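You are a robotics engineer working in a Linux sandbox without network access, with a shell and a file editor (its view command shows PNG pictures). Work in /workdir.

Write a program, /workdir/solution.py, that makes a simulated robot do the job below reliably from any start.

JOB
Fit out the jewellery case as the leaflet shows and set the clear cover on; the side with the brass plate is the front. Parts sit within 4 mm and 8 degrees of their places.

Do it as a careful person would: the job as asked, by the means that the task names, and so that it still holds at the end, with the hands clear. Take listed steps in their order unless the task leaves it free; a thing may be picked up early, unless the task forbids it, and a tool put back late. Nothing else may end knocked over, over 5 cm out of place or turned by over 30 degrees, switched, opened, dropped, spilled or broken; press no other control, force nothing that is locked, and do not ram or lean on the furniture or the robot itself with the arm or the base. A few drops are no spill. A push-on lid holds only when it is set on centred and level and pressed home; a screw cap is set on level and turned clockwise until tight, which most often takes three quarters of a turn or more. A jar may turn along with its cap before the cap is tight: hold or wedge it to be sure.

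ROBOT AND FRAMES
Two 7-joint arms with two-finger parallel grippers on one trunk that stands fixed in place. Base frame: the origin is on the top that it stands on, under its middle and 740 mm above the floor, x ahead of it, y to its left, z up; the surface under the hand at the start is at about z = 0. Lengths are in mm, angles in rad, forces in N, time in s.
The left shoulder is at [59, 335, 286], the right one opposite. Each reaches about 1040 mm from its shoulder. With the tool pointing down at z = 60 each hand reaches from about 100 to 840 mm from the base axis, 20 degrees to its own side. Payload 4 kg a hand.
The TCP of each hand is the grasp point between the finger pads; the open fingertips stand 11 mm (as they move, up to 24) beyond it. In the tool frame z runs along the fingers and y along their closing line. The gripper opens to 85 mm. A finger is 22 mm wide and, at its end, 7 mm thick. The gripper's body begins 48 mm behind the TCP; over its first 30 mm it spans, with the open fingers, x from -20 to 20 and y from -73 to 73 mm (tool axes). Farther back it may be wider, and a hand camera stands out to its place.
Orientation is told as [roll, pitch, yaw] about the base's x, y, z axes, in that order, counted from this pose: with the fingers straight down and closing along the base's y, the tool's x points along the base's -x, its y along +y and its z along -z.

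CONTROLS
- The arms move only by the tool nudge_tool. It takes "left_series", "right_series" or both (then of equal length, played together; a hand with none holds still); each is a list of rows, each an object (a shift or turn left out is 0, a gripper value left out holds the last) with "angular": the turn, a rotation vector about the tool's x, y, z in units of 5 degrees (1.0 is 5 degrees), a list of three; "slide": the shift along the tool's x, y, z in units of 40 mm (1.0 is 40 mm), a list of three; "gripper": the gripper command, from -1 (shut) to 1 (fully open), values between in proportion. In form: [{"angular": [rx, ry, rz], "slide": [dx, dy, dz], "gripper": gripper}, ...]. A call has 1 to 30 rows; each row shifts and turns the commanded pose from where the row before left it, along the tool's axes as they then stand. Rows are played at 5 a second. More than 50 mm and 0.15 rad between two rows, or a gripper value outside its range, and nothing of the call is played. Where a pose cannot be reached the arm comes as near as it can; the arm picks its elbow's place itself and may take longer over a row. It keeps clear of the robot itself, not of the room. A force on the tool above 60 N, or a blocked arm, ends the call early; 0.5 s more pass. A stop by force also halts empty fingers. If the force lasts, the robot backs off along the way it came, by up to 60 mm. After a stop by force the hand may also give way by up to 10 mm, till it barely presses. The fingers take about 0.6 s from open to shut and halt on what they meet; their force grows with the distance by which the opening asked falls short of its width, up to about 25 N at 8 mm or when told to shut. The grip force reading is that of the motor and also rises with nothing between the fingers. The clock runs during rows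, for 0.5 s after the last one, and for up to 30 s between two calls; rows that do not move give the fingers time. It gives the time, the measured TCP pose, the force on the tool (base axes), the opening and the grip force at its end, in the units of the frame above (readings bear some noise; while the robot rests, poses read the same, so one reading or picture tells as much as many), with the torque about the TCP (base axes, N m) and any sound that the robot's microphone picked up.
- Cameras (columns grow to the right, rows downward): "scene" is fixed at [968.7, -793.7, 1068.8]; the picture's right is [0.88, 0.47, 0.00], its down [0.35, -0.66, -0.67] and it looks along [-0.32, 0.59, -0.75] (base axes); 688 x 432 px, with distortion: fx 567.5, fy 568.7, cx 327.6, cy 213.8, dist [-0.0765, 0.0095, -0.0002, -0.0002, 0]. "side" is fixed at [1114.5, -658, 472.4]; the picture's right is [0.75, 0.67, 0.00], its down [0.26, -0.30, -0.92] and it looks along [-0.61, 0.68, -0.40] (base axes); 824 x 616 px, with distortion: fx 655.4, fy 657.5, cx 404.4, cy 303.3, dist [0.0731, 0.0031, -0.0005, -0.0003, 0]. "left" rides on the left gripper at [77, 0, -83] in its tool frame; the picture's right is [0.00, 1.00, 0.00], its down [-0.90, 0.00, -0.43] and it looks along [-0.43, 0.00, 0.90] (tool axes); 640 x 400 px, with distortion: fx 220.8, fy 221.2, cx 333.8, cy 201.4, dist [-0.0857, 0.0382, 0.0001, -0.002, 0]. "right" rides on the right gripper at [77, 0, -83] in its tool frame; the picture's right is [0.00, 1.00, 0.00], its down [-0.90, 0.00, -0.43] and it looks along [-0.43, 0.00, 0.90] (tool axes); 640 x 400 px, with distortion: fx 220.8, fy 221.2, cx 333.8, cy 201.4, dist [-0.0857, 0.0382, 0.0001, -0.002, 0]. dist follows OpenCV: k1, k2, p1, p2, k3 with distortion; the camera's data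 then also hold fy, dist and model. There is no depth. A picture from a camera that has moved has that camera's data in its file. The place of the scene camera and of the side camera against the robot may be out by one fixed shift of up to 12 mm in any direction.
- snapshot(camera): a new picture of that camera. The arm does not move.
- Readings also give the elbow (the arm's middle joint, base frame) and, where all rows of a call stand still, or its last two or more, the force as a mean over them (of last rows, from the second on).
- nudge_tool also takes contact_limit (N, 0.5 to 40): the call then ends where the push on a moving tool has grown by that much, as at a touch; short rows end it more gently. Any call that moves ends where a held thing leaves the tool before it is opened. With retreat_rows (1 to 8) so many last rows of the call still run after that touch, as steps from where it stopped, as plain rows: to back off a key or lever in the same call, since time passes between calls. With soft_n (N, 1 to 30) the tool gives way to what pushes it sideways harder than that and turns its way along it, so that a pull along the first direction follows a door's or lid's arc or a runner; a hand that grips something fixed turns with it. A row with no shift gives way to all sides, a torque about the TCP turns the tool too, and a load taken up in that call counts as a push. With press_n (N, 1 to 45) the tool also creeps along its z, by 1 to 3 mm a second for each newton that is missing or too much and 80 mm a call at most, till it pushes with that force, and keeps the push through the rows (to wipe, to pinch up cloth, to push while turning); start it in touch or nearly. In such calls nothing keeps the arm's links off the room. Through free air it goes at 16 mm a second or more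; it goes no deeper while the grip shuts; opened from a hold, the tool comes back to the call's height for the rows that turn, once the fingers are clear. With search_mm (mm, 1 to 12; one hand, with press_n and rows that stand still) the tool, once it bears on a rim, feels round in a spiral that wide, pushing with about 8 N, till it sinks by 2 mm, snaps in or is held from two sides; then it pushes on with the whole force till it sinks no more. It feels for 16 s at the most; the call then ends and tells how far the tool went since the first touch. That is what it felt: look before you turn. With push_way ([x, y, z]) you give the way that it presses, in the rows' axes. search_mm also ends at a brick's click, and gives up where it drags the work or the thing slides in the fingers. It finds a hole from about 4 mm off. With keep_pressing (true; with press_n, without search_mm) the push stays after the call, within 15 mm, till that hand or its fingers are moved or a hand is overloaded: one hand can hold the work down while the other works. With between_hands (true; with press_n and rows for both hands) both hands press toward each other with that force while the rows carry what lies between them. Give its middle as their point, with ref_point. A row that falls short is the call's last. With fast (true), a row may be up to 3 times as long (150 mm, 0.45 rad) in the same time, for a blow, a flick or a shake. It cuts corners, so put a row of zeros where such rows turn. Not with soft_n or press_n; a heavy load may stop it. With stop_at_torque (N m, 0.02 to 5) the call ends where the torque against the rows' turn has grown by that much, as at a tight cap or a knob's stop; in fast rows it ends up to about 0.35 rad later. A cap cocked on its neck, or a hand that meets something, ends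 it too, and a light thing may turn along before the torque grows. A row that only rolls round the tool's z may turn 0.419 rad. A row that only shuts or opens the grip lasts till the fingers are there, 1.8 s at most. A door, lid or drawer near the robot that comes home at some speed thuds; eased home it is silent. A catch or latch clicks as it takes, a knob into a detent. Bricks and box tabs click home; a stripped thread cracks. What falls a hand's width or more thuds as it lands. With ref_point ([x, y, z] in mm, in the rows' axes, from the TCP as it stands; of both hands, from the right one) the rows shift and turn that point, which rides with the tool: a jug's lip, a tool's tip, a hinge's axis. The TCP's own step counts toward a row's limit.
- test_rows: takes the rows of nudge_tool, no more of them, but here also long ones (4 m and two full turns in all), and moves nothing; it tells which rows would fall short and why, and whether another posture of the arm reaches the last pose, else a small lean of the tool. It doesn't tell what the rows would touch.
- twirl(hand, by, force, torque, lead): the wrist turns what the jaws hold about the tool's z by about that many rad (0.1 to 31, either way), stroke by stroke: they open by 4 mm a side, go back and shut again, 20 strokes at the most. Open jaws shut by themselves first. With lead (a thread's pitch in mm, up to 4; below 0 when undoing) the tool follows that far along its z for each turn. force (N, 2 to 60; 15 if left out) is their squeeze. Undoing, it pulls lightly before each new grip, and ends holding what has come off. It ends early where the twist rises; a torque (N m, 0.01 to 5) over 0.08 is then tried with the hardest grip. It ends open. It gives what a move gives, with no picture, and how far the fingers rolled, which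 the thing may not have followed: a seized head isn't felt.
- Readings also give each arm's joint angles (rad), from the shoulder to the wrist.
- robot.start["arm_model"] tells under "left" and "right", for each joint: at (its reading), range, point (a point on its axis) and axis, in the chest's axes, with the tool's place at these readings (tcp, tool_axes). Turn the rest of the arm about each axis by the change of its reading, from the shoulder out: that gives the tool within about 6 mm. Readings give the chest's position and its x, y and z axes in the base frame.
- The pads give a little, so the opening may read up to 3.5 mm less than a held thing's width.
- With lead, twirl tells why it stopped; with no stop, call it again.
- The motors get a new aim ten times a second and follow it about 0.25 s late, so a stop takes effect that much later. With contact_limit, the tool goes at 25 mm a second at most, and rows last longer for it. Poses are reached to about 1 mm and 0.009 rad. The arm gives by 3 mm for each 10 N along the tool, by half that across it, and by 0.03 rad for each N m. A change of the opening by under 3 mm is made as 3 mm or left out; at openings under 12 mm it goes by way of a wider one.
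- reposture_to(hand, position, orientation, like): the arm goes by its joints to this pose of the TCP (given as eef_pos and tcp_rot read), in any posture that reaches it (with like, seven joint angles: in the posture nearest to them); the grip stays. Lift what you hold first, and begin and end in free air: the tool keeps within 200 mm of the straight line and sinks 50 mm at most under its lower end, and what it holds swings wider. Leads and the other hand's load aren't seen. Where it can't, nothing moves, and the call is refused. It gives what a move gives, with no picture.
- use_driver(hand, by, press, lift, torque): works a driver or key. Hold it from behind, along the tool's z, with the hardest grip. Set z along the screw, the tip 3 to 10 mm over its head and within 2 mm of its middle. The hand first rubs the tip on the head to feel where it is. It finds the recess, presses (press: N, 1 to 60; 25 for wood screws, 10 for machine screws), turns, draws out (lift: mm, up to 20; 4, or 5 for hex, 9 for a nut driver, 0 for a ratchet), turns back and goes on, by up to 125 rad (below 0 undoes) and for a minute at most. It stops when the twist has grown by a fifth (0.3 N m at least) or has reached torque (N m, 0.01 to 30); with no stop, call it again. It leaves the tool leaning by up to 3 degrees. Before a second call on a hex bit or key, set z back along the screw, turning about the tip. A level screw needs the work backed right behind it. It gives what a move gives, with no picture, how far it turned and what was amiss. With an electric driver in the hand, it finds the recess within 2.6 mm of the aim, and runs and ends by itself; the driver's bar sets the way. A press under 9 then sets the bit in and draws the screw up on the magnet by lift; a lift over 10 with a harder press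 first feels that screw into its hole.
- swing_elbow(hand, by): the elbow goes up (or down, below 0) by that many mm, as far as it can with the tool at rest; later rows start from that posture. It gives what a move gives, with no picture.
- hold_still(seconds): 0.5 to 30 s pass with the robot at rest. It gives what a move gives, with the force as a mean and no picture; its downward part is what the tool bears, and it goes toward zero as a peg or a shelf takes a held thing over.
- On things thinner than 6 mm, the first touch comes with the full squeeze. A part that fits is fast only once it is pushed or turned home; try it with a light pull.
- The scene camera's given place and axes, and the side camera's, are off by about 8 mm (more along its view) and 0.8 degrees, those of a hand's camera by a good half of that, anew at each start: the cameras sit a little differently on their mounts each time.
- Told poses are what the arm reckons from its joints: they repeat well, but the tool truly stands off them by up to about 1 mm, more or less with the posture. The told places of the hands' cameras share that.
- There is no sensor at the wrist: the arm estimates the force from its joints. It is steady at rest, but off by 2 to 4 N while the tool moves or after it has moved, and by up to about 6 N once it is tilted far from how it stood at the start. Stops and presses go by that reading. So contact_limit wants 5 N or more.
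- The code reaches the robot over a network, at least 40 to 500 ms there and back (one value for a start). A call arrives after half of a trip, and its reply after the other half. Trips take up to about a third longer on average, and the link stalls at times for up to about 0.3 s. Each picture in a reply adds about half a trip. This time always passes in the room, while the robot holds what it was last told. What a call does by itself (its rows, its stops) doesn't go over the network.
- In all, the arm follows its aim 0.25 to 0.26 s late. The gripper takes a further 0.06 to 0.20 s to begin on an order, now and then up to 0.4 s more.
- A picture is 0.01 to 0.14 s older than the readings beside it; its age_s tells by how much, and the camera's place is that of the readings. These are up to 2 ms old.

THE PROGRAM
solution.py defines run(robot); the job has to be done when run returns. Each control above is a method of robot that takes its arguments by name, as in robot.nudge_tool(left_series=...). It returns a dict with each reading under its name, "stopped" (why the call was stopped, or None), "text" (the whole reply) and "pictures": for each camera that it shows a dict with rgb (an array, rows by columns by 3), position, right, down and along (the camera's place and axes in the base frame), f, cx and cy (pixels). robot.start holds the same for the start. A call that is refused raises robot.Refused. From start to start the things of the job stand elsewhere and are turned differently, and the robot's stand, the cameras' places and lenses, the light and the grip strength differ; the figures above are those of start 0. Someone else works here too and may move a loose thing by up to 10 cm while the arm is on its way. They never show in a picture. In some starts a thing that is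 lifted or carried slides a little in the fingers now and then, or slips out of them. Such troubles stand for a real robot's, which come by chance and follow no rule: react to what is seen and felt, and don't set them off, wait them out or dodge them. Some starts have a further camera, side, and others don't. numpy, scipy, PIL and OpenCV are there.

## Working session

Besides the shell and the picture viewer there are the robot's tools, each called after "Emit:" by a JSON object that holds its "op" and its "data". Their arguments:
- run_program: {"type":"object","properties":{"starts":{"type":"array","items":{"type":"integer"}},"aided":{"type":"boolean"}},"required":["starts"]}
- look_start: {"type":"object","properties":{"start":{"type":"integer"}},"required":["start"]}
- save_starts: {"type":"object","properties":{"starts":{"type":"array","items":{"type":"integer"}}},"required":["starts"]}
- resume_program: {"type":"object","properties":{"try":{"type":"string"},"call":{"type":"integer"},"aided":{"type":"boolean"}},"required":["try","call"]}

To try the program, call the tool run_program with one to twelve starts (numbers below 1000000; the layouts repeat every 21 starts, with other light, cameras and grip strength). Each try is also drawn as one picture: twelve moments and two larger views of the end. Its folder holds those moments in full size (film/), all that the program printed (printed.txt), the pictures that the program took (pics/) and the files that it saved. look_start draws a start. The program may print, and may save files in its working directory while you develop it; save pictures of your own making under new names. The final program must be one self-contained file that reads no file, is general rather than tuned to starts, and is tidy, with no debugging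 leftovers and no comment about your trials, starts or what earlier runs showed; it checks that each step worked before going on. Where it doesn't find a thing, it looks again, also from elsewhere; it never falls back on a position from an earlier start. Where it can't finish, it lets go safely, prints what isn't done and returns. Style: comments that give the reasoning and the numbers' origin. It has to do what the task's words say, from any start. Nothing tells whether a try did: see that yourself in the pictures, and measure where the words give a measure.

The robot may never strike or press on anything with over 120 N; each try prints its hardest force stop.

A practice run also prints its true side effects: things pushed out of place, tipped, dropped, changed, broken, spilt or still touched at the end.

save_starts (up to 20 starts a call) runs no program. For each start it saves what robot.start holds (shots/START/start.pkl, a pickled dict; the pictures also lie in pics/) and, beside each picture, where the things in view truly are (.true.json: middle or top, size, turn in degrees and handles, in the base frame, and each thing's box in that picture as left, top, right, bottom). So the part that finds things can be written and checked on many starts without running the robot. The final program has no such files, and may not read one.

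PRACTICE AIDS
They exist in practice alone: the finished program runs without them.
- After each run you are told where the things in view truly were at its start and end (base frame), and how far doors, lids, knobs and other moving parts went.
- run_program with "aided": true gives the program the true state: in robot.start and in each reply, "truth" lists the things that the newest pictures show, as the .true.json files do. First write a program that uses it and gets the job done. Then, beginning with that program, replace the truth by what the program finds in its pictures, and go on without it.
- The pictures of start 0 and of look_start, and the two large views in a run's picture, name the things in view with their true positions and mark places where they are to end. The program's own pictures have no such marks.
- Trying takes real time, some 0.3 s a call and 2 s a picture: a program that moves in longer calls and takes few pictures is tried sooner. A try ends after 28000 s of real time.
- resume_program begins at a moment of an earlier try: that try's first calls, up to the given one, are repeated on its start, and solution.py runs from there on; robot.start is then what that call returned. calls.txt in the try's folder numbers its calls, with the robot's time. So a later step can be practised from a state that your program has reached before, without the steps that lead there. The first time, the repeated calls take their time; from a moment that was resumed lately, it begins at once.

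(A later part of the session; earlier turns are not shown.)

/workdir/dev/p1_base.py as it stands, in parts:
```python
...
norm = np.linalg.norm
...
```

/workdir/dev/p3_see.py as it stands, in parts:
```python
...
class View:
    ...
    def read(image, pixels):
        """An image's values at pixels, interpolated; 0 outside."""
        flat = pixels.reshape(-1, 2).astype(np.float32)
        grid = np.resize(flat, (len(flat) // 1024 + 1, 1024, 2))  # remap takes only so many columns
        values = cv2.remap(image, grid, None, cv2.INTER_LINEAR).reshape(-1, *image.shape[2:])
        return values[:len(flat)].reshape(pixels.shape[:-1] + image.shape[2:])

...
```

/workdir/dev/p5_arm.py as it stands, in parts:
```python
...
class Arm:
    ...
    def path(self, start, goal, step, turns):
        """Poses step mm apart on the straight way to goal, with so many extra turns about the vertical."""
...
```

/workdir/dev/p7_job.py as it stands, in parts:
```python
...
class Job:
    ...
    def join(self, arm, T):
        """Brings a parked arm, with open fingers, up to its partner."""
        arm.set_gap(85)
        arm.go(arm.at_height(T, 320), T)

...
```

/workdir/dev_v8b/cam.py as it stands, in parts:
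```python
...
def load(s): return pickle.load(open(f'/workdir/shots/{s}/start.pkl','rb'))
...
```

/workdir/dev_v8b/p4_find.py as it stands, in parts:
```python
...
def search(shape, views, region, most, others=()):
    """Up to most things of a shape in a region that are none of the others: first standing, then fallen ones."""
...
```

```bash
cd /workdir; c(){ echo "#### $1"; grep -vE "pic s|try |boards|found|  case |  plan" runs/$1/log.txt | grep -B$3 -A$4 -m1 -E "$2" | cut -c1-210; }; grep -h -A1 "unwind" runs/030_*/log.txt | cut -c1-150; c 030_start13 "left the tool" 5 1; c 030_start116 "bears on" 7 6; c 030_start119 "bears on" 7 8; c 030_start118 "TROUBLE" 4 7; c 030_start114 "could not be" 8 6
```

```text
0 0s unwind left <404.4 363.5 329.5|179.9 0.1 -179.9> [ 2.  -0.7  1.2  1.7  0.7  1.7  2.4] 105.28
2 8s   unwound <400.3 539.7 370.0|180.0 0.1 -0.0> [-0.8  0.2 -0.3  1.4  0.1  1.5  0.5] 1.33
--
0 0s unwind left <406.8 360.6 310.4|180.0 0.1 180.0> [ 2.  -0.8  1.2  1.8  0.7  1.7  2.3] 114.79
2 8s   unwound <399.7 540.1 369.7|180.0 0.0 -0.0> [-0.8  0.2 -0.3  1.4  0.1  1.5  0.5] 1.48
--
0 0s unwind left <403.5 364.4 325.9|180.0 0.1 180.0> [ 2.  -0.7  1.2  1.7  0.7  1.7  2.4] 107.70
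2 8s   unwound <399.8 540.2 369.6|180.0 0.2 -0.1> [-0.8  0.2 -0.3  1.4  0.1  1.5  0.5] 1.67
--
0 0s unwind left <364.4 280.1 343.1|180.0 0.0 179.9> [ 2.1 -0.6  1.2  1.8  0.6  1.6  2.2] 70.92
2 10s   unwound <399.9 540.4 370.0|-179.9 0.1 -0.2> [-0.8  0.2 -0.3  1.4  0.1  1.5  0.5] 1.38
#### 030_start13
361 900s STOP stopped in row 16 (right hand): the force on the tool changed by as much as was asked <630.7 -35.2 55.9|-179.6 0.0 0.9> 44.90 [ 0.6 -1.3  1.7] [ 350.9 -105.9  490.9]
363 903s ==== 7 ring roll
376 927s inspect ring roll <630.4 -34.9 24.4|-0.0 0.0 91.1> 0.82 was <631.1 -35.5 26.8|0.1 -0.1 90.3> ERR(-1 0 -1|0 tilt 0/0)
380 934s gripped ring roll 45.10 25.4 <629.8 -34.8 53.2|179.8 -0.1 1.1> [-0.5  0.5 -1. ]
381 936s   in hand 0.96 moved <-0.6 0.7 0.0|0.0 0.0 0.9> ERR(-1 -0 -1|1 tilt 0/0)
382 938s STOP stopped in row 2 (left hand): the held thing left the tool <630.3 -34.1 128.6|179.7 -0.2 1.1> 22.90 [ 0.4  0.3 -0.5] [401.  178.9 481. ]
382 938s TROUBLE the left arm was stopped in row 2 (left hand): the held thing left the tool 
#### 030_start116
302 729s   find case [0.85 0.85 0.19 0.22 0.14] <-0.1 -0.1 0.1|-0.1 -0.1 -0.1> ERR(-0 -0 -0|-0 tilt 0/0)
314 755s   check 0.27 0.90 <-4.1 1.2 -0.0|0.0 0.0 -1.6> ERR(-6 3 -22|-32 tilt 0/60)
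314 784s ==== 5 ring roll
323 835s inspect ring roll <510.5 -182.2 25.4|-1.2 0.2 150.1> 0.82 was <510.4 -182.3 24.4|0.0 0.0 150.4> ERR(-1 -0 0|0 tilt 1/0)
328 845s gripped ring roll 45.20 41.2 <510.5 -182.7 54.2|179.7 -1.0 59.9> [ 1.4  0.9 -0.5]
329 847s   in hand 0.83 moved <-0.3 -0.1 -0.0|-0.0 0.0 -0.2> ERR(-1 -0 0|-0 tilt 1/0)
332 855s not there <0.2 -2.0 -15.7|-0.7 0.8 0.3> <542.2 -31.0 120.4|179.1 -0.7 -0.4> [-6.7 -2.2 25.6] [ 0.3  0.8 -0.4  1.3  0.4  1.1 -0.8]
332 855s TROUBLE the right hand bears on something 
334 859s not there <0.0 2.0 15.9|0.6 -0.7 -0.1> <543.3 -32.7 126.8|179.9 0.0 -0.1> [ 0.3  0.1 -0.5] [ 0.3  0.8 -0.4  1.3  0.3  1.1 -0.8]
338 873s STOP stopped in row 15 (right hand): the force on the tool changed by as much as was asked <509.8 -183.5 54.3|179.7 -1.0 60.2> 45.20 [-0.4  0.5  1.8] [ 361.  -366.   578.1]
369 925s   find case [0.76 0.75 0.20 0.32 0.19] <0.0 -0.2 -1.1|0.1 -0.1 0.1> ERR(-0 -0 -1|-0 tilt 0/0)
382 949s   check 0.55 0.93 <2.5 2.3 0.0|0.0 0.0 -2.6> ERR(-5 2 -21|-14 tilt 0/59)
382 976s ==== 5 ring roll
395 1024s inspect ring roll <545.9 -33.6 52.4|57.7 15.3 101.4> 0.71 was <544.8 -33.6 52.3|54.3 14.8 100.5> ERR(1 -1 0|0 tilt 59/59)
#### 030_start119
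242 627s STOP stopped in row 25 (right hand): the force on the tool changed by as much as was asked <541.6 -18.8 60.9|180.0 0.5 3.5> 44.80 [-2.8  0.7  0.6] [ 384.9 -234.   534.8]
242 627s   inserted, short by 0.35 0.40 [0 0] [-2.8  0.7  0.6] 44.80
255 647s   check 0.81 0.90 <0.8 0.9 -0.0|-0.0 -0.0 -0.7> ERR(-1 -1 0|-0 tilt 0/0)
255 647s ==== 5 ring roll
264 662s inspect ring roll <559.2 -254.6 25.2|-1.6 0.6 89.8> 0.68 was <559.3 -254.2 24.4|0.0 0.0 90.9> ERR(-1 -1 0|-0 tilt 2/0)
264 665s   again <559.2 -254.6 25.2|-1.7 0.6 89.8> 0.68 ERR(-1 -1 0|-0 tilt 2/0)
268 677s not there <0.8 -2.6 -5.5|0.6 0.1 -0.3> <559.0 -251.6 59.7|180.0 -1.8 0.1> [-0.1  1.1  9.2] [-0.2  0.8 -0.5  1.6  0.5  0.8 -0.6]
268 677s TROUBLE the right hand bears on something 
269 680s not there <-1.6 -0.0 5.7|-0.6 0.0 0.2> <557.6 -251.6 304.3|179.4 -1.8 -0.1> [ 0.6  0.2 -2.2] [-0.2  0.5 -0.6  1.3  0.3  1.4 -0.4]
297 737s   find case [0.88 0.88 0.25 0.21 0.16] <0.5 0.2 -0.5|-0.0 -0.0 -0.0> ERR(-0 0 -0|-0 tilt 0/0)
297 755s ==== 5 ring roll
309 799s inspect ring roll <559.7 -316.3 25.7|0.0 0.1 -0.4> 0.81 was <559.1 -317.3 24.4|0.0 0.0 1.0> ERR(-0 -0 1|-0 tilt 0/0)
314 810s gripped ring roll 44.80 32.8 <559.3 -315.9 54.4|-179.9 0.0 89.7> [ 1.4  1.1 -0.2]
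315 812s   in hand 0.81 moved <0.5 1.3 -0.0|-0.0 0.0 0.1> ERR(-1 1 1|-0 tilt 0/0)
320 830s   miss <-1.1 0.0 11.5|-0.1 0.0 0.2> ERR(1 0 1|-0 tilt 0/0)
322 834s   miss <0.4 0.1 -0.3|-0.1 -0.1 0.2> ERR(0 -0 1|-0 tilt 0/0)
#### 030_start118
181 445s   check 0.97 0.96 <0.0 0.1 0.0|0.0 0.0 -0.1> ERR(-1 0 1|-0 tilt 0/0)
181 445s ==== 3 short divider
192 463s inspect short divider <594.2 478.5 18.0|0.0 0.0 -0.2> 0.95 was <594.7 480.3 18.0|0.0 0.0 -0.1> ERR(-1 -0 0|-0 tilt 0/0)
195 469s STOP stopped in row 8 (left hand): the force on the tool changed by as much as was asked <575.1 478.2 50.7|-179.7 -0.1 -0.2> 12.50 [-1.  -1.3  2.7] [339.  470.1 567.9]
195 469s TROUBLE the left arm was stopped in row 8 (left hand): the force on the tool changed by as much as was asked 
225 534s   find case [0.79 0.79 0.24 0.26 0.22] <0.6 0.2 -0.6|-0.1 0.1 0.0> ERR(-1 -0 -0|-0 tilt 0/0)
225 563s ==== 3 short divider
235 603s inspect short divider <594.0 478.5 18.0|-0.0 0.0 -0.2> 0.96 was <594.1 478.2 18.9|-4.6 0.5 -0.1> ERR(-1 -0 0|-0 tilt 0/0)
239 610s gripped short divider 3.90 18.5 <573.5 478.6 41.3|180.0 -0.2 -0.0> [-0.9  1.  -1.3]
240 612s   in hand 0.97 moved <-0.4 -0.3 -0.0|-0.0 0.0 -0.0> ERR(-1 -1 0|-0 tilt 0/0)
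244 620s   refit <-0.4 0.2 1.5|-0.0 0.0 -0.0> <20.2 0.0 23.1|180.0 -0.2 0.0>
244 620s   miss <-1.3 0.7 12.3|-0.2 0.2 -0.1> ERR(-2 -0 -0|-0 tilt 0/0)
#### 030_start114
226 593s   inserted, short by -0.09 0.00 [0 0] [-1.   0.9  1.2] 4.10
239 613s   check 0.97 0.93 <0.2 -0.2 -0.0|-0.0 -0.0 -0.2> ERR(-1 -1 0|0 tilt 0/0)
239 613s ==== 3 short divider
249 628s inspect short divider <591.1 407.4 12.8|66.4 -0.2 176.5> 0.85 was <591.1 407.3 14.5|61.5 -0.2 176.4> ERR(-1 -1 -0|-1 tilt 66/66)
254 639s   scoop left -13.00 23.59 35.59 short by -2.42 [ 0.1 -1.1  2.3]
255 642s gripped short divider 4.10 38.6 <605.1 406.2 29.6|180.0 0.0 -3.6> [-1.  -1.3  3.6]
256 646s   hand over left <504.0 160.0 189.3|180.0 60.0 120.0> <533.1 108.8 256.1|-152.4 11.5 9.2>
266 678s   passing [0.44] <0.0 4.6 -10.6|-66.4 0.1 0.0> ERR(12 1 -4|0 tilt 60/61)
266 678s TROUBLE the short divider could not be passed to the other hand 
274 713s STOP stopped in row 15 (left hand): the force on the tool changed by as much as was asked <604.9 405.0 29.3|180.0 0.0 -3.5> 4.10 [-0.5  0.4  0.9] [371. 447. 545.]
306 782s   find case [0.77 0.78 0.13 0.13 0.26] <-0.1 -0.1 -0.4|-0.0 0.1 -0.0> ERR(-1 -0 -0|0 tilt 0/0)
306 795s ==== 3 short divider
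315 822s inspect short divider <590.2 405.2 18.0|0.0 -0.0 176.3> 0.97 was <590.3 405.4 18.0|-0.0 -0.0 176.5> ERR(-1 -1 0|0 tilt 0/0)
319 828s gripped short divider 4.10 38.4 <570.4 406.2 41.7|179.9 0.1 -3.6> [-1.   1.6  0.3]
320 829s   in hand 1.00 moved <-0.1 0.2 -0.0|-0.0 -0.0 -0.0> ERR(-1 -1 0|0 tilt 0/0)
```

```bash
cd /workdir/dev; cat > t86.py <<'E'
import glob,pickle,re,numpy as np,os
for f in sorted(glob.glob('/workdir/runs/0[23][0-9]_*/log.txt')):
    r=f.split('/')[-2]
    if not os.path.exists(f[:-7]+'data.pkl'): continue
    L=open(f).read().splitlines();d=None;name=None;view=0
    for i,l in enumerate(L):
        if ' gripped ' in l: name=' '.join(l.split()[3:5]);g=l
        m=re.search(r'view (\d+)',l)
        if m: view=int(m[1])
        if 'STOP' in l and 'left the tool' in l and name in('ring roll','watch pillow','ring cone'):
            if d is None: d=pickle.load(open(f[:-7]+'data.pkl','rb'))['pics']
            p=[float(x) for x in re.search(r'<(\S+) (\S+) (\S+)\|(\S+) (\S+) (\S+)> (\S+)',l).groups()]
            old=[np.array(t['centre']) for q in d[:view+1][-20:] for t in (q['truth'] or []) if t['name']==name]
            new={tuple(np.round(t['centre'])):t for q in d[view+1:view+9] for t in (q['truth'] or []) if t['name']==name}
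            cand=[(min(np.linalg.norm(np.array(c)-o) for o in old),c) for c in new] if old else []
            if not cand: print(r,name,p,'none');continue
            k,c=max(cand);e=np.array(c[:2])-p[:2];a=np.radians(p[5]);loc=(e@[np.cos(a),np.sin(a)],e@[-np.sin(a),np.cos(a)])
            print(r,name,re.search(r'row \d+',l)[0],'at',p[:3],'gap',p[6],'->',[int(x) for x in c],'tilt',new[c].get('tilt'),'moved %.0f'%k,'dist %.0f (x %.0f y %.0f)'%(np.linalg.norm(e),*loc),'grip z',re.search(r'<\S+ \S+ (\S+)\|',g)[1])
E
python3 t86.py
```

```text
023_start44 ring roll row 2 at [454.4, 56.8, 125.8] gap 34.0 -> [454, -35, 35] tilt 90 moved 120 dist 92 (x -92 y 2) grip z 54.5
023_start44 ring roll row 1 at [453.4, 57.1, 93.7] gap 32.6 -> [454, 51, 40] tilt 57 moved 36 dist 6 (x -6 y -1) grip z 53.7
023_start44 ring roll row 8 at [563.3, -230.8, 119.3] gap 0.0 -> [585, -284, 21] tilt 90 moved 68 dist 57 (x 39 y -43) grip z 51.6
024_start12 ring roll row 7 at [566.5, 70.1, 126.3] gap 0.0 -> [597, -39, 29] tilt 12 moved 54 dist 113 (x 47 y -103) grip z 53.6
024_start12 ring roll row 1 at [612.8, 199.4, 105.5] gap 6.4 -> [599, 237, 35] tilt 90 moved 70 dist 40 (x -40 y -5) grip z 53.8
026_start20 ring cone row 2 at [505.0, -277.8, 123.6] gap 0.0 -> [506, -277, 30] tilt 0 moved 2 dist 1 (x 1 y 1) grip z 53.7
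026_start23 ring roll row 6 at [507.5, -101.6, 118.8] gap 0.0 -> [536, -118, 19] tilt 0 moved 53 dist 33 (x 13 y -30) grip z 51.8
026_start24 ring roll row 10 at [494.3, 194.7, 126.2] gap 0.0 -> [579, 209, 35] tilt 90 moved 210 dist 86 (x 86 y 5) grip z 54.0
026_start24 watch pillow row 5 at [597.4, 386.8, 117.9] gap 0.0 -> [614, 494, 31] tilt 21 moved 42 dist 108 (x 51 y 96) grip z 44.3
026_start5 ring roll row 1 at [627.0, -187.7, 126.4] gap 0.0 -> [576, -293, 15] tilt 90 moved 114 dist 117 (x -104 y -54) grip z 54.9
026_start5 ring roll row 2 at [493.5, 419.3, 130.2] gap 0.0 -> [493, 429, 25] tilt 0 moved 274 dist 10 (x 8 y 5) grip z 54.8
026_start8 ring roll row 3 at [604.7, -293.0, 125.7] gap 0.0 -> [623, -355, 25] tilt 0 moved 24 dist 65 (x 38 y -52) grip z 55.2
027_start25 watch pillow row 7 at [508.0, 87.4, 118.4] gap 0.0 -> [545, 139, 29] tilt 137 moved 192 dist 63 (x 42 y 48) grip z 44.6
027_start35 ring roll row 2 at [518.4, -54.6, 123.3] gap 0.0 -> [524, -70, 35] tilt 90 moved 10 dist 16 (x -16 y -5) grip z 71.4
027_start35 ring roll row 1 at [504.4, 81.8, 93.3] gap 0.0 -> [507, 76, 35] tilt 90 moved 31 dist 6 (x 2 y -6) grip z 53.0
027_start37 watch pillow row 8 at [611.0, 207.4, 118.0] gap 0.0 -> [492, 265, 29] tilt 90 moved 102 dist 132 (x -68 y 113) grip z 43.6
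027_start37 watch pillow row 6 at [623.6, 231.3, 130.2] gap 0.0 -> [625, 204, 34] tilt 0 moved 131 dist 27 (x -27 y 1) grip z 46.0
028_start38 ring roll row 2 at [608.9, -8.3, 128.2] gap 31.5 -> [621, -46, 30] tilt 17 moved 39 dist 40 (x 11 y -38) grip z 54.0
028_start38 ring roll row 1 at [643.3, -16.8, 89.6] gap 0.0 -> [647, -10, 25] tilt 0 moved 45 dist 8 (x 7 y 4) grip z 55.6
028_start38 ring cone row 2 at [599.6, -71.3, 126.7] gap 0.0 -> [597, -71, 30] tilt 0 moved 2 dist 3 (x -3 y -1) grip z 53.7
029_start105 watch pillow row 9 at [489.9, 73.3, 115.5] gap 0.0 -> [478, 101, 19] tilt 0 moved 192 dist 30 (x -30 y 4) grip z 43.1
029_start106 ring roll row 10 at [564.6, 115.9, 125.7] gap 0.0 -> [518, 62, 19] tilt 0 moved 152 dist 71 (x -66 y 26) grip z 53.5
029_start106 ring roll row 2 at [660.4, 8.4, 115.1] gap 0.0 -> [661, 8, 25] tilt 0 moved 1 dist 1 (x 0 y 1) grip z 52.9
029_start108 ring roll row 6 at [519.3, 218.8, 115.8] gap 0.0 -> [493, 249, 40] tilt 62 moved 52 dist 40 (x -11 y 39) grip z 53.4
029_start109 ring roll row 1 at [458.9, -84.9, 92.4] gap 0.0 -> [461, -91, 35] tilt 90 moved 33 dist 6 (x 2 y -6) grip z 52.5
030_start116 ring roll row 9 at [541.5, -32.8, 117.3] gap 32.4 -> [548, -41, 53] tilt 60 moved 30 dist 10 (x 6 y -8) grip z 53.9
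030_start116 ring roll row 7 at [574.2, -187.2, 117.9] gap 6.0 -> [579, -209, 29] tilt 90 moved 73 dist 22 (x 4 y -22) grip z 51.1
030_start116 watch pillow row 7 at [444.8, 137.6, 127.7] gap 0.0 -> [450, 148, 28] tilt 16 moved 198 dist 12 (x 11 y -5) grip z 55.5
030_start119 ring roll row 10 at [530.6, 82.5, 80.5] gap 10.7 -> [533, 82, 31] tilt 0 moved 33 dist 2 (x 2 y -1) grip z 54.7
030_start13 ring roll row 2 at [630.3, -34.1, 128.6] gap 22.9 -> [1310, 30, -725] tilt 90 moved 980 dist 683 (x 681 y 51) grip z 53.2
```

```bash
cd /workdir; cp -r dev dev_v9; ls; wc -l dev/p*_*.py; cat dev/build.py; cat dev/brief.sh
```

```text
dev
dev_v1
dev_v2
dev_v3
dev_v4
dev_v5
dev_v6
dev_v7
dev_v8
dev_v8b
dev_v9
pics
runs
shots
solution.py
start0
v
   229 dev/p1_base.py
    41 dev/p2_parts.py
   230 dev/p3_see.py
   293 dev/p4_find.py
   193 dev/p5_arm.py
   121 dev/p6_grips.py
   704 dev/p7_job.py
  1811 total
import glob,sys,pickle,base64
s=''.join(open(f).read() for f in sorted(glob.glob('/workdir/dev/p[0-9]_*.py')))
if 'final' in sys.argv:
    L=s.splitlines(True);out=[]
    for i,l in enumerate(L):
        if l.rstrip().endswith('# dev'): continue
        out.append(l)
    s=''.join(out)
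else:
    s+=open('/workdir/dev/devhooks.py').read()
    if 'resume' in sys.argv:
        run,call=sys.argv[2],int(sys.argv[3]);ck=pickle.load(open(f'/workdir/runs/{run}/ck.pkl','rb'));print(list(ck));st=dict(ck[call],call=call)
        s+='import base64\n_state=pickle.loads(base64.b64decode(%r))\n'%base64.b64encode(pickle.dumps(st)).decode()
    if 'extra' in sys.argv: s+=open('/workdir/dev/extra.py').read()
compile(s,'solution.py','exec');open('/workdir/solution.py','w').write(s);print(len(s.splitlines()),'lines')
#!/bin/bash
# short digest of a run's log
python3 - "$@" <<'P'
import sys,re
for r in sys.argv[1:]:
    print('#####',r);L=open(f'/workdir/runs/{r}/log.txt').read().splitlines()
    for l in L:
        m=re.search(r'ERR\((\S+) (\S+) (\S+)\|(\S+) tilt (\d+)/(\d+)',l);bad=False
        if m:
            e=[float(x) for x in m.groups()];bad=max(map(abs,e[:3]))>(3 if ' found ' in l else 2) or abs(e[3])>3 or abs(e[4]-e[5])>4
        s=re.search(r'short by (\S+)',l)
        if bad or re.search('TROUBLE|Traceback|Error|again|searched|left the|spots|not there',l) or (s and float(s[1])>3.5) or ('STOP' in l and 'as was asked' not in l): print(l[:210])
    print(L[-1])
P
```

```bash
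cd /workdir; cat dev/p7_job.py
```

```text
# ------------------------------------------------------------------------------------ the job

HALF_TURN = turn(z=math.pi)  # every part looks the same after it

# A planned move of a part, either to a rest (a pose in the base frame) or to its seat (in the case's).
Move = collections.namedtuple("Move", "arm grip opening rest seat")

# A held part: its pose in the tool's frame, and where it can be put back.
Load = collections.namedtuple("Load", "shape grip held origin")


# Where to aim, off the measured place, try after try: the steps are about as long as a seat has play.
BIASES = (0, 0), (0, 1), (1, 0), (-1, 0), (0, -1), (1, 1), (-1, 1), (1, -1), (-1, -1)


def way_into_seat(shape, seat, near, bias, short):
    """The poses by which a part goes into its seat, in the case's frame.

    near is a divider's end (+-1) that is under the camera. The way ends 7 mm below where the part
    is expected to stop, which is short mm over its seat.
    """
    rim = RIM - FLOOR
    if shape in DIVIDERS:
        # Only 0.6 mm is free at each end. So one end dips in first, well short of its wall, and slides up
        # against it; then the other has all the room. The long one's ends, far from the hand, may miss
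        # their grooves by more than the 1 mm of play, so each is swayed as it comes to bear.
        corner = shift(near * shape.high[0], 0, -12)
        sway = (0, 1.7, 1.7, -1.7, -1.7, 1, 0) if shape is LONG else [0]
        steps = ((-1.6, 3, 12, [0]), (-1.6, -2, 7, sway), (-1.6, -5, 4, [0]), (1, -5, 4, sway), (1, -5, -2, sway),
                 (1, -6, -6, [0]), (0.3, -9, -9, [0]), (0, -rim - 7, -rim - 7, [0]))
        return [seat @ shift(near * x + 1.2 * bias[0], y, rim + low) @ corner
                @ turn(y=near * (high - low) / (2 * shape.high[0])) @ inv(corner) for x, low, high, ys in steps for y in ys]
    steps = (0, rim + 8), (0, short - 7)
    if shape is ROLL and seat[1, 3] < -33.5:
        # The first roll of a cell comes down clear of the wall and is pushed to it, to make room.
        steps, bias = ((3, rim + 8), (3, short + 4), (-2, short + 4), (-1.8, short - 7)), (bias[0], 0)
    aside = np.multiply(bias, 2.5 if shape is COVER else 1.2)
    return [shift(aside[0], aside[1] + y, z) @ seat for y, z in steps]


class Job:
    def __init__(self, robot):
        readings = dict(robot.start)
        self.left, self.right = self.arms = [Arm(robot, side, readings) for side in ("left", "right")]
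        self.case = None
        self.back = 230.0   # the x of the leaflet's foot
        self.baskets, self.boards = [], []
        self.loose = []     # the parts that are still to go in
        self.seated = []    # (shape, pose in the case's frame) of those that are in
        self.phantoms = []  # look-alikes that a close look has ruled out
        self.failed = []    # tool poses at which a grip came to nothing
        self.setbacks = 0   # troubles since the last part went in

    def things(self, *but):
        """All that is known to be on the bench."""
        inside = [Thing(shape, self.case.T @ T) for shape, T in self.seated]
        return [thing for thing in (self.case, *inside, *self.loose, *self.baskets) if thing and thing not in but]

    def partner(self, arm):
        return self.right if arm is self.left else self.left

    # ---- getting about

    def clear(self, T, gap, things, margin=2.5, floor=1.5):
        """Whether the hand can come down to the pose T at that opening, margin off things and floor over the bench."""
        points = apply(T, hand_points(round(gap)))
        x, _, z = points.T
        if (z < np.clip(1.9 * (self.back + 12 - x), floor, 280)).any():  # the leaflet rises at 62 degrees to 265 mm
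            return False
        low = np.maximum(points[z < 20], (-np.inf, -np.inf, BOARD / 2))  # there is no way under a board
        if any(board.distance(low).min(initial=math.inf) < floor for board in self.boards):
            return False
        points = np.vstack([points[z < 100 - up] - up * way_in(T) for up in (0, 10, 25, 45)])
        for thing in things:
            near = points[norm(points - thing.middle, axis=1) < thing.shape.radius + margin]
            if len(near) and thing.distance(near).min() < margin:
                return False
        return True

    def park(self, arm):
        """Takes an arm up and out to its own side."""
        if norm(arm.tool[:3, 3] - arm.home[:3, 3]) > 10:
            arm.go(arm.at_height(arm.tool, 320), arm.home)

    def travel(self, arm, goal):
        """Goes up, over and down to goal, once the other arm is out of the way."""
        self.park(self.partner(arm))
        points, radius = hand_points(round(arm.gap)), 60
        points = points[points[:, 2] > -130]
        if arm.load:
            corners = apply(arm.load.held, arm.load.shape.corners)
            points, radius = np.vstack([points, corners]), max(radius, norm(corners[:, :2], axis=1).max() + 15)
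        hang = max(-(points @ T[2, :3]).min() for T in (arm.tool, *arm.route(arm.tool, goal, 40, arm.roll)))
        start, end = arm.tool[:3, 3] * (1, 1, 0), goal[:3, 3] * (1, 1, 0)
        way, top = unit(end - start), RIM
        for thing in self.things():
            outline = apply(thing.T, thing.shape.points)
            aside = outline * (1, 1, 0) - start
            aside -= np.outer(np.clip(aside @ way, 0, norm(end - start)), way)
            top = outline[norm(aside, axis=1) < radius, 2].max(initial=top)
        height = max(top + 18 + hang, arm.tool[2, 3], goal[2, 3])
        up = arm.at_height(arm.tool, height)
        out = shift(x=max(0, self.back + radius - up[0, 3]) if arm.load else 0) @ up  # to turn clear of the leaflet
        arm.go(up, out, arm.at_height(goal, height), goal)

    def can_join(self, arm, T, other):
        """Whether an arm can go between its parking place and the pose T while its partner stands at the pose other."""
        over = arm.at_height(T, 320)
        way = np.array(arm.route(arm.home, over, 40, 0) + arm.path(over, T, 40, 0))
        return (arm.leeway(way, 0) > 0 and arms_apart(arm, way, self.partner(arm), other).all()
                and self.clear(T, 85, self.things(), 15, 60) and all(hands_apart(there, 85, other, 24) > 25 for there in way[::-1]))

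    def join(self, arm, T):
        """Brings a parked arm, with open fingers, up to its partner."""
        arm.set_gap(85)
        arm.go(arm.at_height(T, 320), T)

    # ---- finding the case and the parts

    def survey(self):
        """Pictures of the whole bench, from higher than the leaflet; each further time from elsewhere."""
        views, aside = [], (0, 60, -60)[self.setbacks % 3]
        for arm, inner, outer in ((self.right, -40, -310), (self.left, 180, 450)):
            for x, y in ((430, inner), (590, inner), (590, outer), (430, outer)):
                self.travel(arm, arm.within_reach(pointing_down((x, y + aside, 310), math.pi)))
                arm.set_gap(85)
                views.append(arm.look())
        return views

    def circle_case(self, arm):
        """Pictures of the case from above, turned three ways, and from outside its long sides."""
        T = self.case.T
        out = heading(T[:3, 3] - arm.shoulder)
        places = [(twist * DEG, T[:2, 3], z, 0) for twist, z in ((70, 130), (180, 170), (290, 130))]
        for normal in (T[:2, 1], -T[:2, 1]):
            if normal[0] > -0.5:  # the side toward the robot is too close to the leaflet
                twist = np.clip((heading(normal) - out + math.pi) % (2 * math.pi), 70 * DEG, 290 * DEG)
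                places.append((twist, T[:2, 3] + (190 - 15 * self.setbacks) * normal, 130, CAMERA[0]))
        views = []
        for twist, place, z, back in sorted(places, key=lambda entry: entry[0]):
            self.travel(arm, arm.within_reach(pointing_down((*place, z), out + twist) @ shift(x=-back)))
            views.append(arm.look())
        return views

    def brass(self, views, side):
        """How much yellower and lighter the plinth's side is over the plate's 60 mm than beside it.

        It comes to under 0.15 at the back and over 0.45 at the front; None if no view shows it.
        """
        x, z = np.meshgrid(np.arange(-60, 61, 3), (3.5, 5, 6.5))
        face = apply(self.case.T, np.stack([x, 0 * x + 82.5 * side, z], axis=-1))
        results = []
        for view in views:
            way, pixels = apply(inv(self.case.T), view.pose[:3, 3]) - (0, 82 * side, 5), view.project(face)
            if 8 * view.focal[0] * side * way[1] / (way @ way) > 2 and view.free(pixels).mean() > 0.9:
                logs = np.log(view.read(view.rgb, pixels) + 6)
                gold = 2 * logs[..., 1] - logs[..., 2]
                results.append(np.median(gold[abs(x) < 26]) - np.median(gold[abs(x) > 34]))
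        return np.median(results) if results else None

    def get_bearings(self):
        """Finds the case and its front, how the cameras sit on their mounts, and all the parts."""
        for arm in self.arms:
            arm.eye = Eye()
            arm.unwind()
        views = self.survey()
        self.back = leaflet_edge(views)
        places = footprints(views, self.bench, 1, *STANDING[CASE])
        if not places:
            raise Trouble("the case is not to be seen")
        self.case = Thing(CASE, shift(*places[0][:2]) @ turn(z=places[0][2]))
        close = []
        for arm in (self.right, self.left):
            close += self.circle_case(arm)
            own = [view for view in views + close if view.eye is arm.eye]
            self.case.T, support = fit(CASE, own, self.case.T, (0.003, 0.003, 0.5, 50, 50, 0.7),
                                       (20, 14, 10, 6, 4, 2.5, 2, 1.5, 1.5), eye=arm.eye)
            note("calibrated", arm.side, support, arm.eye.fix, self.case.T, true(self.case))  # dev
            if support < 0.68:  # it comes to 0.8 or more if the case has stood still
                raise Trouble("the pictures of the case disagree")
            arm.eye.doubt = 1.5
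        gold = [0.3 if value is None else value for value in (self.brass(close, side) for side in (-1, 1))]
        note("gold", gold, "back", self.back)  # dev
        if abs(gold[0] - gold[1]) < 0.1:
            raise Trouble("the brass plate is not to be seen")
        if gold[1] > gold[0]:
            self.case.T = self.case.T @ HALF_TURN
        self.take_stock(views)

    @property
    def bench(self):
        """The x and y bounds of where to search; the bench ends 385 mm ahead of the leaflet."""
        return self.back, self.back + 395, -560, 700

    def take_stock(self, views):
        """Searches the bench for all parts that aren't in the case yet."""
        counts = collections.Counter(shape for shape, _ in STEPS[len(self.seated):])
        self.boards, self.loose = find_boards(views, self.bench), []
        self.baskets = find_baskets(views, self.back, self.boards)
        note("boards", [b.T for b in self.boards], "baskets", [b.T for b in self.baskets])  # dev
        for shape in sorted(counts, key=lambda shape: shape is not COVER):  # its glints could pass for dividers
            self.loose += search(shape, views, self.bench, counts[shape], self.things() + self.phantoms)
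        for thing in self.loose: note("found", thing.shape.name, thing.T, true(thing))  # dev

    def fit_case(self, views, T, reaches, others=()):
        """Fits the case, with what is in it, from the pose T on; gives its pose and least support."""
        shape = case_with(min(len(self.seated), 4))
        others = [*others, *(Thing(other, T @ seat) for other, seat in self.seated[4:])]
        T, _ = fit(shape, views, laid_flat(CASE, T, 0), UPRIGHT, reaches, others=others)
        return T, least_support(shape, views, T, others)

    def track_case(self, views, others=()):
        """Measures the case anew, as it slides when pushed; False if it isn't about where it was."""
        # A narrow search can miss it, a wide one can stray to a board's edge.
        T, support = max((self.fit_case(views, self.case.T, (20, 14, 10, 6, 4, 2.5, 2, 1.5)[first:], others)
                          for first in (5, 3, 0)), key=lambda result: result[1])
        note("  case", support, inv(self.case.T) @ T, true(Thing(CASE, T)))  # dev
        if support <= 0.55: show(views, [(CASE, T)])  # dev
        if support > 0.55:  # it comes to over 0.65 in its place and under 0.5 beside it
            self.case.T = T
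        return support > 0.55

    def find_case(self, views, others=()):
        """Finds the case anew, as someone may have moved it; its front is where it turned least."""
        guesses = [self.case.T]
        for x, y, yaw, _ in footprints(views, self.bench, 2, *STANDING[CASE]):
            guesses += [shift(x, y) @ turn(z=yaw + k * math.pi / 2) for k in range(4)
                        if math.cos(yaw + k * math.pi / 2 - heading(self.case.T[:, 0])) > 0]
        fits = [self.fit_case(nearest_views(views, T[:3, 3], 2), T, (14, 10, 6, 4, 2.5, 2, 1.5), others) for T in guesses]
        T, support = max(fits, key=lambda result: result[1])
        note("  find case", [s for _, s in fits], inv(self.case.T) @ T, true(Thing(CASE, T)))  # dev
        if support < 0.4:
            raise Trouble("the case is not to be seen")
        self.case.T = T

    def close_views(self, arm, thing, T):
        """Pictures of a thing from either side and from over it, the hand turned as in the pose T."""
        over = pointing_down((*T[:2, 3], thing.top + 55), heading(T[:3, 1]) - math.pi / 2)
        goals = sorted((over @ shift(-45, y) for y in (-115, 115)), key=lambda T: norm((T - arm.tool)[:3, 3]))
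        views = []
        for goal in (over, *goals) if norm(arm.tool[:2, 3] - T[:2, 3]) < 20 else (*goals, over):
            while not self.clear(arm.within_reach(goal), 85, self.things(), 12):
                goal = shift(4, 0, 10) @ goal
            self.travel(arm, arm.within_reach(goal))
            arm.set_gap(85)
            views.append(arm.look())
        return views

    def facing(self, thing):
        """The nearer arm, and a pose over a thing with the fingers across its x and the camera outward."""
        arm = min(self.arms, key=lambda arm: norm(arm.shoulder - thing.middle))
        along = thing.T[:3, 0] * np.sign(thing.T[:2, 0] @ (arm.shoulder - thing.middle)[:2])
        return arm, pointing_down(thing.middle, heading(along))

    def inspect(self, thing, arm, T):
        """Measures a loose part from close by, the hand turned as in the pose T."""
        shape, views, others = thing.shape, self.close_views(arm, thing, T), self.things(thing)
        T, merit = refit(shape, views, thing.T, others, (12, 8, 6, 4, 2.5, 2, 1.5))
        note("inspect", shape.name, T, merit, "was", thing.T, true(Thing(shape, T)))  # dev
        if shape is COVER:  # some degrees off, half of its faint edges still fit
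            T, merit = max((T, merit), fit_cover(views, apply(T, KNOB.middle), others), key=lambda result: result[1])
            note("  turned", T, merit, true(Thing(shape, T)))  # dev
< truncated lines 265-438 >
...        tried.append(grip.T[0, 3])
            self.travel(arm, T @ shift(z=-45))
            arm.set_gap(opening)
            arm.go(T @ shift(z=-14), step=8, contact_limit=10)
            # There are only 4 mm to catch it by, so the fingertips feel for the bench.
            arm.feel(T @ shift(z=3), step=1.5, contact_limit=6)
            short = -(inv(T) @ arm.tool)[2, 3]
            note("  scoop", arm.side, grip.T[0, 3], grip.width, opening, "short by", short, arm.read("ft_force"))  # dev
            if short < 1.5:
                self.squeeze(arm, shape, grip)
                self.loose.remove(thing)
                view = arm.look()
                show([view], [(shape, thing.T)], self.things())  # dev
                arm.load = Load(shape, grip, inv(view.tool) @ thing.T, thing.T)
                return arm
            arm.go(T @ shift(z=-45), step=15)
        return None

    def hand_over(self, giver, seat, relay=True):
        """Has the other hand take a scooped divider by its faces; gives that hand's move."""
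        shape, held, origin = giver.load.shape, giver.load.held, giver.load.origin
        for attempt in range(3):
            _, T, move = self.plan_hand_over(giver, shape, held, seat, relay)
            if not move:
                break
            taker = move.arm
            note("  hand over", giver.side, T, T @ held @ move.grip.T)  # dev
            self.travel(giver, T)
            self.join(taker, T @ held @ move.grip.T @ shift(z=-70))
            views, expected = [giver.look(), taker.look()], giver.tool @ held
            hand = Thing(hand_shape(round(giver.gap)), giver.tool)
            if giver.gap > 8:
                fits = [fit(shape, views, expected @ turn(x=roll * DEG), FREE, (10, 7, 4, 2.5, 2, 2), others=[hand])
                        for roll in (0, -20, 20, -45, 45)]
            else:  # held by its faces, it shows both cameras only its edge, which gives no depth
                part = giver.tool @ flat_on_pads(held)
                fits = [fit(shape, views[1:], part, (0.001, 0.001, 0.05, 0.02, 5, 0.02), (10, 7, 4, 2.5, 2), part[:3, :3], [hand])]
            part, support = max(fits, key=lambda result: result[1])
            note("  passing", [s for _, s in fits], inv(expected) @ part, true(Thing(shape, part)))  # dev
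            show(views, [(shape, part)], [hand])  # dev
            if support < FOUND:
                break
            held, there = inv(giver.tool) @ part, part @ move.grip.T
            giver.load = giver.load._replace(held=held)
            if norm(rotvec(inv(taker.tool) @ there)) < 15 * DEG:
                taker.set_gap(move.opening)
                taker.go(there @ shift(z=-30), there, step=5, contact_limit=10)
                self.squeeze(taker, shape, move.grip)
                taker.load = Load(shape, move.grip, inv(taker.tool) @ part, resting(
                    shape, np.eye(4), *origin[:2, 3], heading(origin[:, 0]), BOARD))
                giver.load = None
                giver.set_gap(giver.gap + 20)
                giver.go(giver.tool @ shift(z=-70), step=15)
                self.take(taker, shape, move.grip, part, taker.load.origin)
                return move
        raise Trouble(f"the {shape.name} could not be passed to the other hand")

    def drag(self, thing):
        """Presses on a part that leaves the fingers no room, and draws it by a free way to where they have some."""
        shape, things = thing.shape, self.things(thing)
        skin, yaw = apply(thing.T, shape.skin[0]), heading(thing.T[:, 0])
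        holds = [grip for grip in (scoops(thing) if shape in DIVIDERS else grips(shape)) for T in [thing.T @ grip.T]
                 if grip.cost < 6 and abs(T[2, 1]) < 0.35 and min(strain(arm, T) for arm in self.arms) < 9]
        holds = holds[::len(holds) // 40 + 1]

        def overlap(way):
            return -min(0, *(other.distance(skin + way + (0, 0, 2)).min() for other in things + self.boards))

        def merit(way):
            room = next((spare for spare in (22, 14, 7) for grip in holds
                         if self.has_room(shift(*way) @ thing.T @ grip.T, grip.width, spare, things)), 0)
            return room - norm(way) / 10 if room else norm(way) / 100

        ways = [apply(turn(z=yaw + k * math.pi / 8), (length, 0, 0)) for length in (13, 22, 35, 55) for k in range(16)]
        ways = [way for way in ways if (skin + way)[:, 0].min() > min(self.back + 40, skin[:, 0].min() - 1)
                and all(overlap(share * way) < overlap(0 * way) + 0.5 for share in (0.25, 0.5, 0.75, 1))]
        for way in sorted(ways, key=merit, reverse=True)[self.setbacks // 3:]:
            # Ahead of its middle, so that it trails straight.
            ahead = thing.middle + 0.4 * unit(way) * ((skin - thing.middle) @ unit(way)).max()
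            near = skin[np.argsort(norm((skin - ahead)[:, :2], axis=1))[:20]]
            spot = (*near[:, :2].mean(axis=0), near[:, 2].max() + tip_reach(0))
            options = [(strain(arm, T), arm, T) for arm in self.arms for k in range(8)
                       for T in [pointing_down(spot, yaw + k * math.pi / 4)]
                       if all(self.clear(shift(*share * way) @ T, 0, things, 1, 0) for share in (0, 0.5, 1))]
            cost, arm, T = min(options, key=lambda option: option[0], default=(math.inf, None, None))
            note("  drag", shape.name, len(ways), way, merit(way), cost, T)  # dev
            if cost < math.inf:
                self.travel(arm, shift(z=30) @ T)
                arm.set_gap(1)
                arm.feel(shift(z=-8) @ T, step=3, contact_limit=6)
                arm.feel(shift(*way) @ arm.tool, step=3, press_n=7)
                return arm.go(shift(z=50) @ arm.tool, step=20)

    def let_go(self, arm):
        """Opens the fingers a little and draws them up off the part."""
        width, arm.load = arm.load.grip.width, None
        arm.set_gap(width + 10)
        arm.go(arm.within_reach(shift(*-35 * way_in(arm.tool)) @ arm.tool), step=15)

    def set_down(self, arm, rest, rise=35):
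        """Puts the held part down at a pose in the base frame, feeling its way for the last rise mm."""
        load = arm.load
        T = rest @ inv(load.held)
        self.travel(arm, shift(z=rise) @ T)
        arm.feel(shift(z=-10) @ T, step=3, contact_limit=12)
        self.loose.append(Thing(load.shape, arm.tool @ load.held))
        self.let_go(arm)

    def line_up(self, arm, seat, rise):
        """Brings the held part over its seat, as seen by the camera that measured it; gives its pose in the hand."""
        shape, held = arm.load.shape, arm.load.held
        self.travel(arm, self.case.T @ shift(z=rise + 12) @ seat @ inv(held))
        for attempt in range(5):
            view = arm.look()
            part = Thing(shape, view.tool @ held)
            if not self.track_case([view], [part]):
                arm.go(arm.at_height(arm.tool, arm.tool[2, 3] + 110))
                self.find_case([arm.look()], [Thing(shape, arm.tool @ held)])
                self.travel(arm, self.case.T @ shift(z=rise + 12) @ seat @ inv(held))
                continue
            if shape in DIVIDERS:  # free of the rack and against the dark lining, its sides show best
                part.T = max((part.T @ shift(y=y / 10) for y in range(-18, 19)), key=lambda T: crispness(shape, view, T))
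                note("  refit", inv(arm.tool @ held) @ part.T, inv(arm.tool) @ part.T)  # dev
            show([view], [(shape, part.T), (CASE, self.case.T)], [part, *self.things(self.case)])  # dev
            goal = self.case.T @ shift(z=rise) @ seat
            note("  miss", inv(goal) @ part.T, true(part))  # dev
            if apart(shape, part.T, goal) < 3:
                return inv(arm.tool) @ part.T
            arm.go(goal @ inv(part.T) @ arm.tool)
        raise Trouble(f"the {shape.name} could not be brought over its place")

    def insert(self, arm, seat):
        """Puts the held part into its seat, a pose in the case's frame, and lets go.

        One that meets a rim is lifted and tried a little to the side. A divider turns in the fingers
        at that, so it is put back first, which squares it again.
        """
        shape, short = arm.load.shape, arm.load.grip.short
        top = max([RIM] + [Thing(*entry).top for entry in self.seated if shape is not ROLL])
        held = self.line_up(arm, seat, top + 8 - apply(seat, shape.corners)[:, 2].min())
        over, home = arm.tool[2, 3], (self.case.T @ seat @ inv(held))[2, 3]
        for bias in [BIASES[self.setbacks]] if shape in DIVIDERS else BIASES:
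            way = way_into_seat(shape, seat, np.sign(held[0, 0]), bias, short)
            arm.feel(*(self.case.T @ T @ inv(held) for T in way), step=2, contact_limit=12 if shape is LONG else 8)
            note("  inserted, short by", arm.tool[2, 3] - home - short, short, bias, arm.read("ft_force"), arm.gap)  # dev
            if shape is SHORT and 4 < arm.tool[2, 3] - home < 14:  # it bears on the other half of the joint, 12 mm up
                arm.play([{}] * 5, press_n=9, search_mm=2, push_way=(-arm.tool[2, :3]).tolist())
                arm.feel(shift(z=2) @ arm.tool, step=2)  # 9 N bend the arm by nearly 3 mm
                note("  searched, short by", arm.tool[2, 3] - home - short, short, arm.read("ft_force"))  # dev
            # This low, its cell guides a part the rest of the way; a divider with an end on the rim stays 8 mm up.
            if arm.tool[2, 3] - home < (4 if shape in DIVIDERS else max(9, short + 4)):
                return self.let_go(arm)
            arm.go(arm.at_height(arm.tool, max(home + RIM - FLOOR + 8, arm.tool[2, 3] + 3)), step=4)
        show([arm.look()], [(shape, self.case.T @ seat), (CASE, self.case.T)], [])  # dev
        arm.go(arm.at_height(arm.tool, over + 12), step=8)
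        raise Trouble(f"the {shape.name} did not go in")

    def check(self, arm, shape, seat, T):
        """Looks whether a part sits in its seat, the hand turned as in the pose T, and notes it."""
        thing = Thing(shape, self.case.T @ seat)
        views = self.close_views(arm, thing, T)
        good = self.track_case(views, [thing]) and sits(shape, views, self.case.T @ seat, self.things())
        show(views, [(shape, self.case.T @ seat), (CASE, self.case.T)], self.things(self.case))  # dev
        if good:
            self.seated.append((shape, seat))
            self.phantoms, self.failed, self.setbacks = [], [], 0
        return good

    def take_off(self, cover):
        """Stands a cover that has come down askew on a board again, where its turn can be measured."""
        for spot in self.free_spots(cover):
            _, move = self.plan(cover, inv(self.case.T) @ shift(*spot, BOARD) @ turn(z=math.pi / 2))
            if move:
                self.pick(cover, move)
                move.arm.go(move.arm.at_height(move.arm.tool, 220), step=10)  # an edge may hang 45 mm low
                self.set_down(move.arm, self.case.T @ move.seat, 70)
                return self.take_stock(self.survey())
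        raise Trouble("there is no room for the cover")

    def advance(self, shape, seat):
        """Makes one move toward getting a part of that shape into its seat."""
        plans = [(*self.plan(thing, seat), thing) for thing in self.loose if thing.shape is shape]
        if not plans:
            self.phantoms = []
            raise Trouble(f"no {shape.name} is to be seen")
        # One that has come to lie in the case is in the others' way.
        _, move, thing = min(plans, key=lambda plan: (self.case.distance(plan[2].middle * (1, 1, 0)) > 0, plan[0]))
        self.inspect(thing, *((move.arm, thing.T @ move.grip.T) if move else self.facing(thing)))
        if shape is COVER and askew(thing.T):
            return self.take_off(thing)
        _, move = self.plan(thing, seat)
        if not move and shape not in DIVIDERS:
            _, move = self.plan(thing, seat, self.free_spots(thing))
        if move:
            self.pick(thing, move)
        else:
            giver = self.scoop(thing, seat) if shape in DIVIDERS else None
            if not giver:
                self.drag(thing)
                raise Trouble(f"there was no room to grip the {shape.name}")
            move = self.hand_over(giver, seat)
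            if move.seat is None:
                move = self.hand_over(move.arm, seat, relay=False)
        if move.seat is None:
            self.set_down(move.arm, move.rest)
        else:
            self.insert(move.arm, move.seat)
            if not self.check(move.arm, shape, move.seat, move.arm.tool):
                raise Trouble(f"the {shape.name} does not sit in its place")

    def free_hands(self):
        """Puts back what a hand still holds."""
        for arm in sorted(self.arms, key=lambda arm: arm.load is not None):
            arm.unwind()
            if arm.asked == 0:
                arm.play([{}] * 4)  # fingers that lost a part take a moment to shut
                if arm.load and arm.load.grip.holds(arm.gap):
                    self.set_down(arm, arm.load.origin)
                else:
                    arm.load = None
                    arm.set_gap(min(arm.gap + 10, 85))

    def recover(self):
        """Frees the hands and finds everything anew; the part at hand may have dropped into its seat."""
        self.free_hands()
        views = self.survey()
        self.find_case(views)
        shape, seat = STEPS[len(self.seated)]
        there = Thing(shape, self.case.T @ seat)
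        near = nearest_views(views, there.middle, 2)
        if contrast(KNOB, near, there.T) > 0.08 if shape is COVER else topside(shape, near, there.T) > 0.2:
            arm, T = self.facing(there)
            self.check(arm, shape, seat, T)
        self.take_stock(views)

    def withdraw(self):
        """Leaves the hands empty and clear of the work."""
        for attempt in range(3):
            try:
                self.free_hands()
                for arm in self.arms:
                    self.park(arm)
                return
            except Trouble as trouble:
                print(trouble)


def run(robot):
    job = Job(robot)
    step = job.get_bearings
    if restore(job): step = None  # dev
    while len(job.seated) < len(STEPS) and job.setbacks < 8:
        try:
            if step:
                step()
            else:
                checkpoint(job)  # dev
                job.advance(*STEPS[len(job.seated)])
            step = None
        except Exception as trouble:  # pictures that show too little can also upset a computation
            note("TROUBLE", trouble, "" if isinstance(trouble, Trouble) else traceback.format_exc())  # dev
            print(trouble)
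            job.setbacks += 1
            step = step or job.recover
    job.withdraw()
    missing = [shape.name for shape, _ in STEPS[len(job.seated):]]
    print(f"Not in place: {', '.join(missing)}." if missing else "The case is fitted out and covered.")
```

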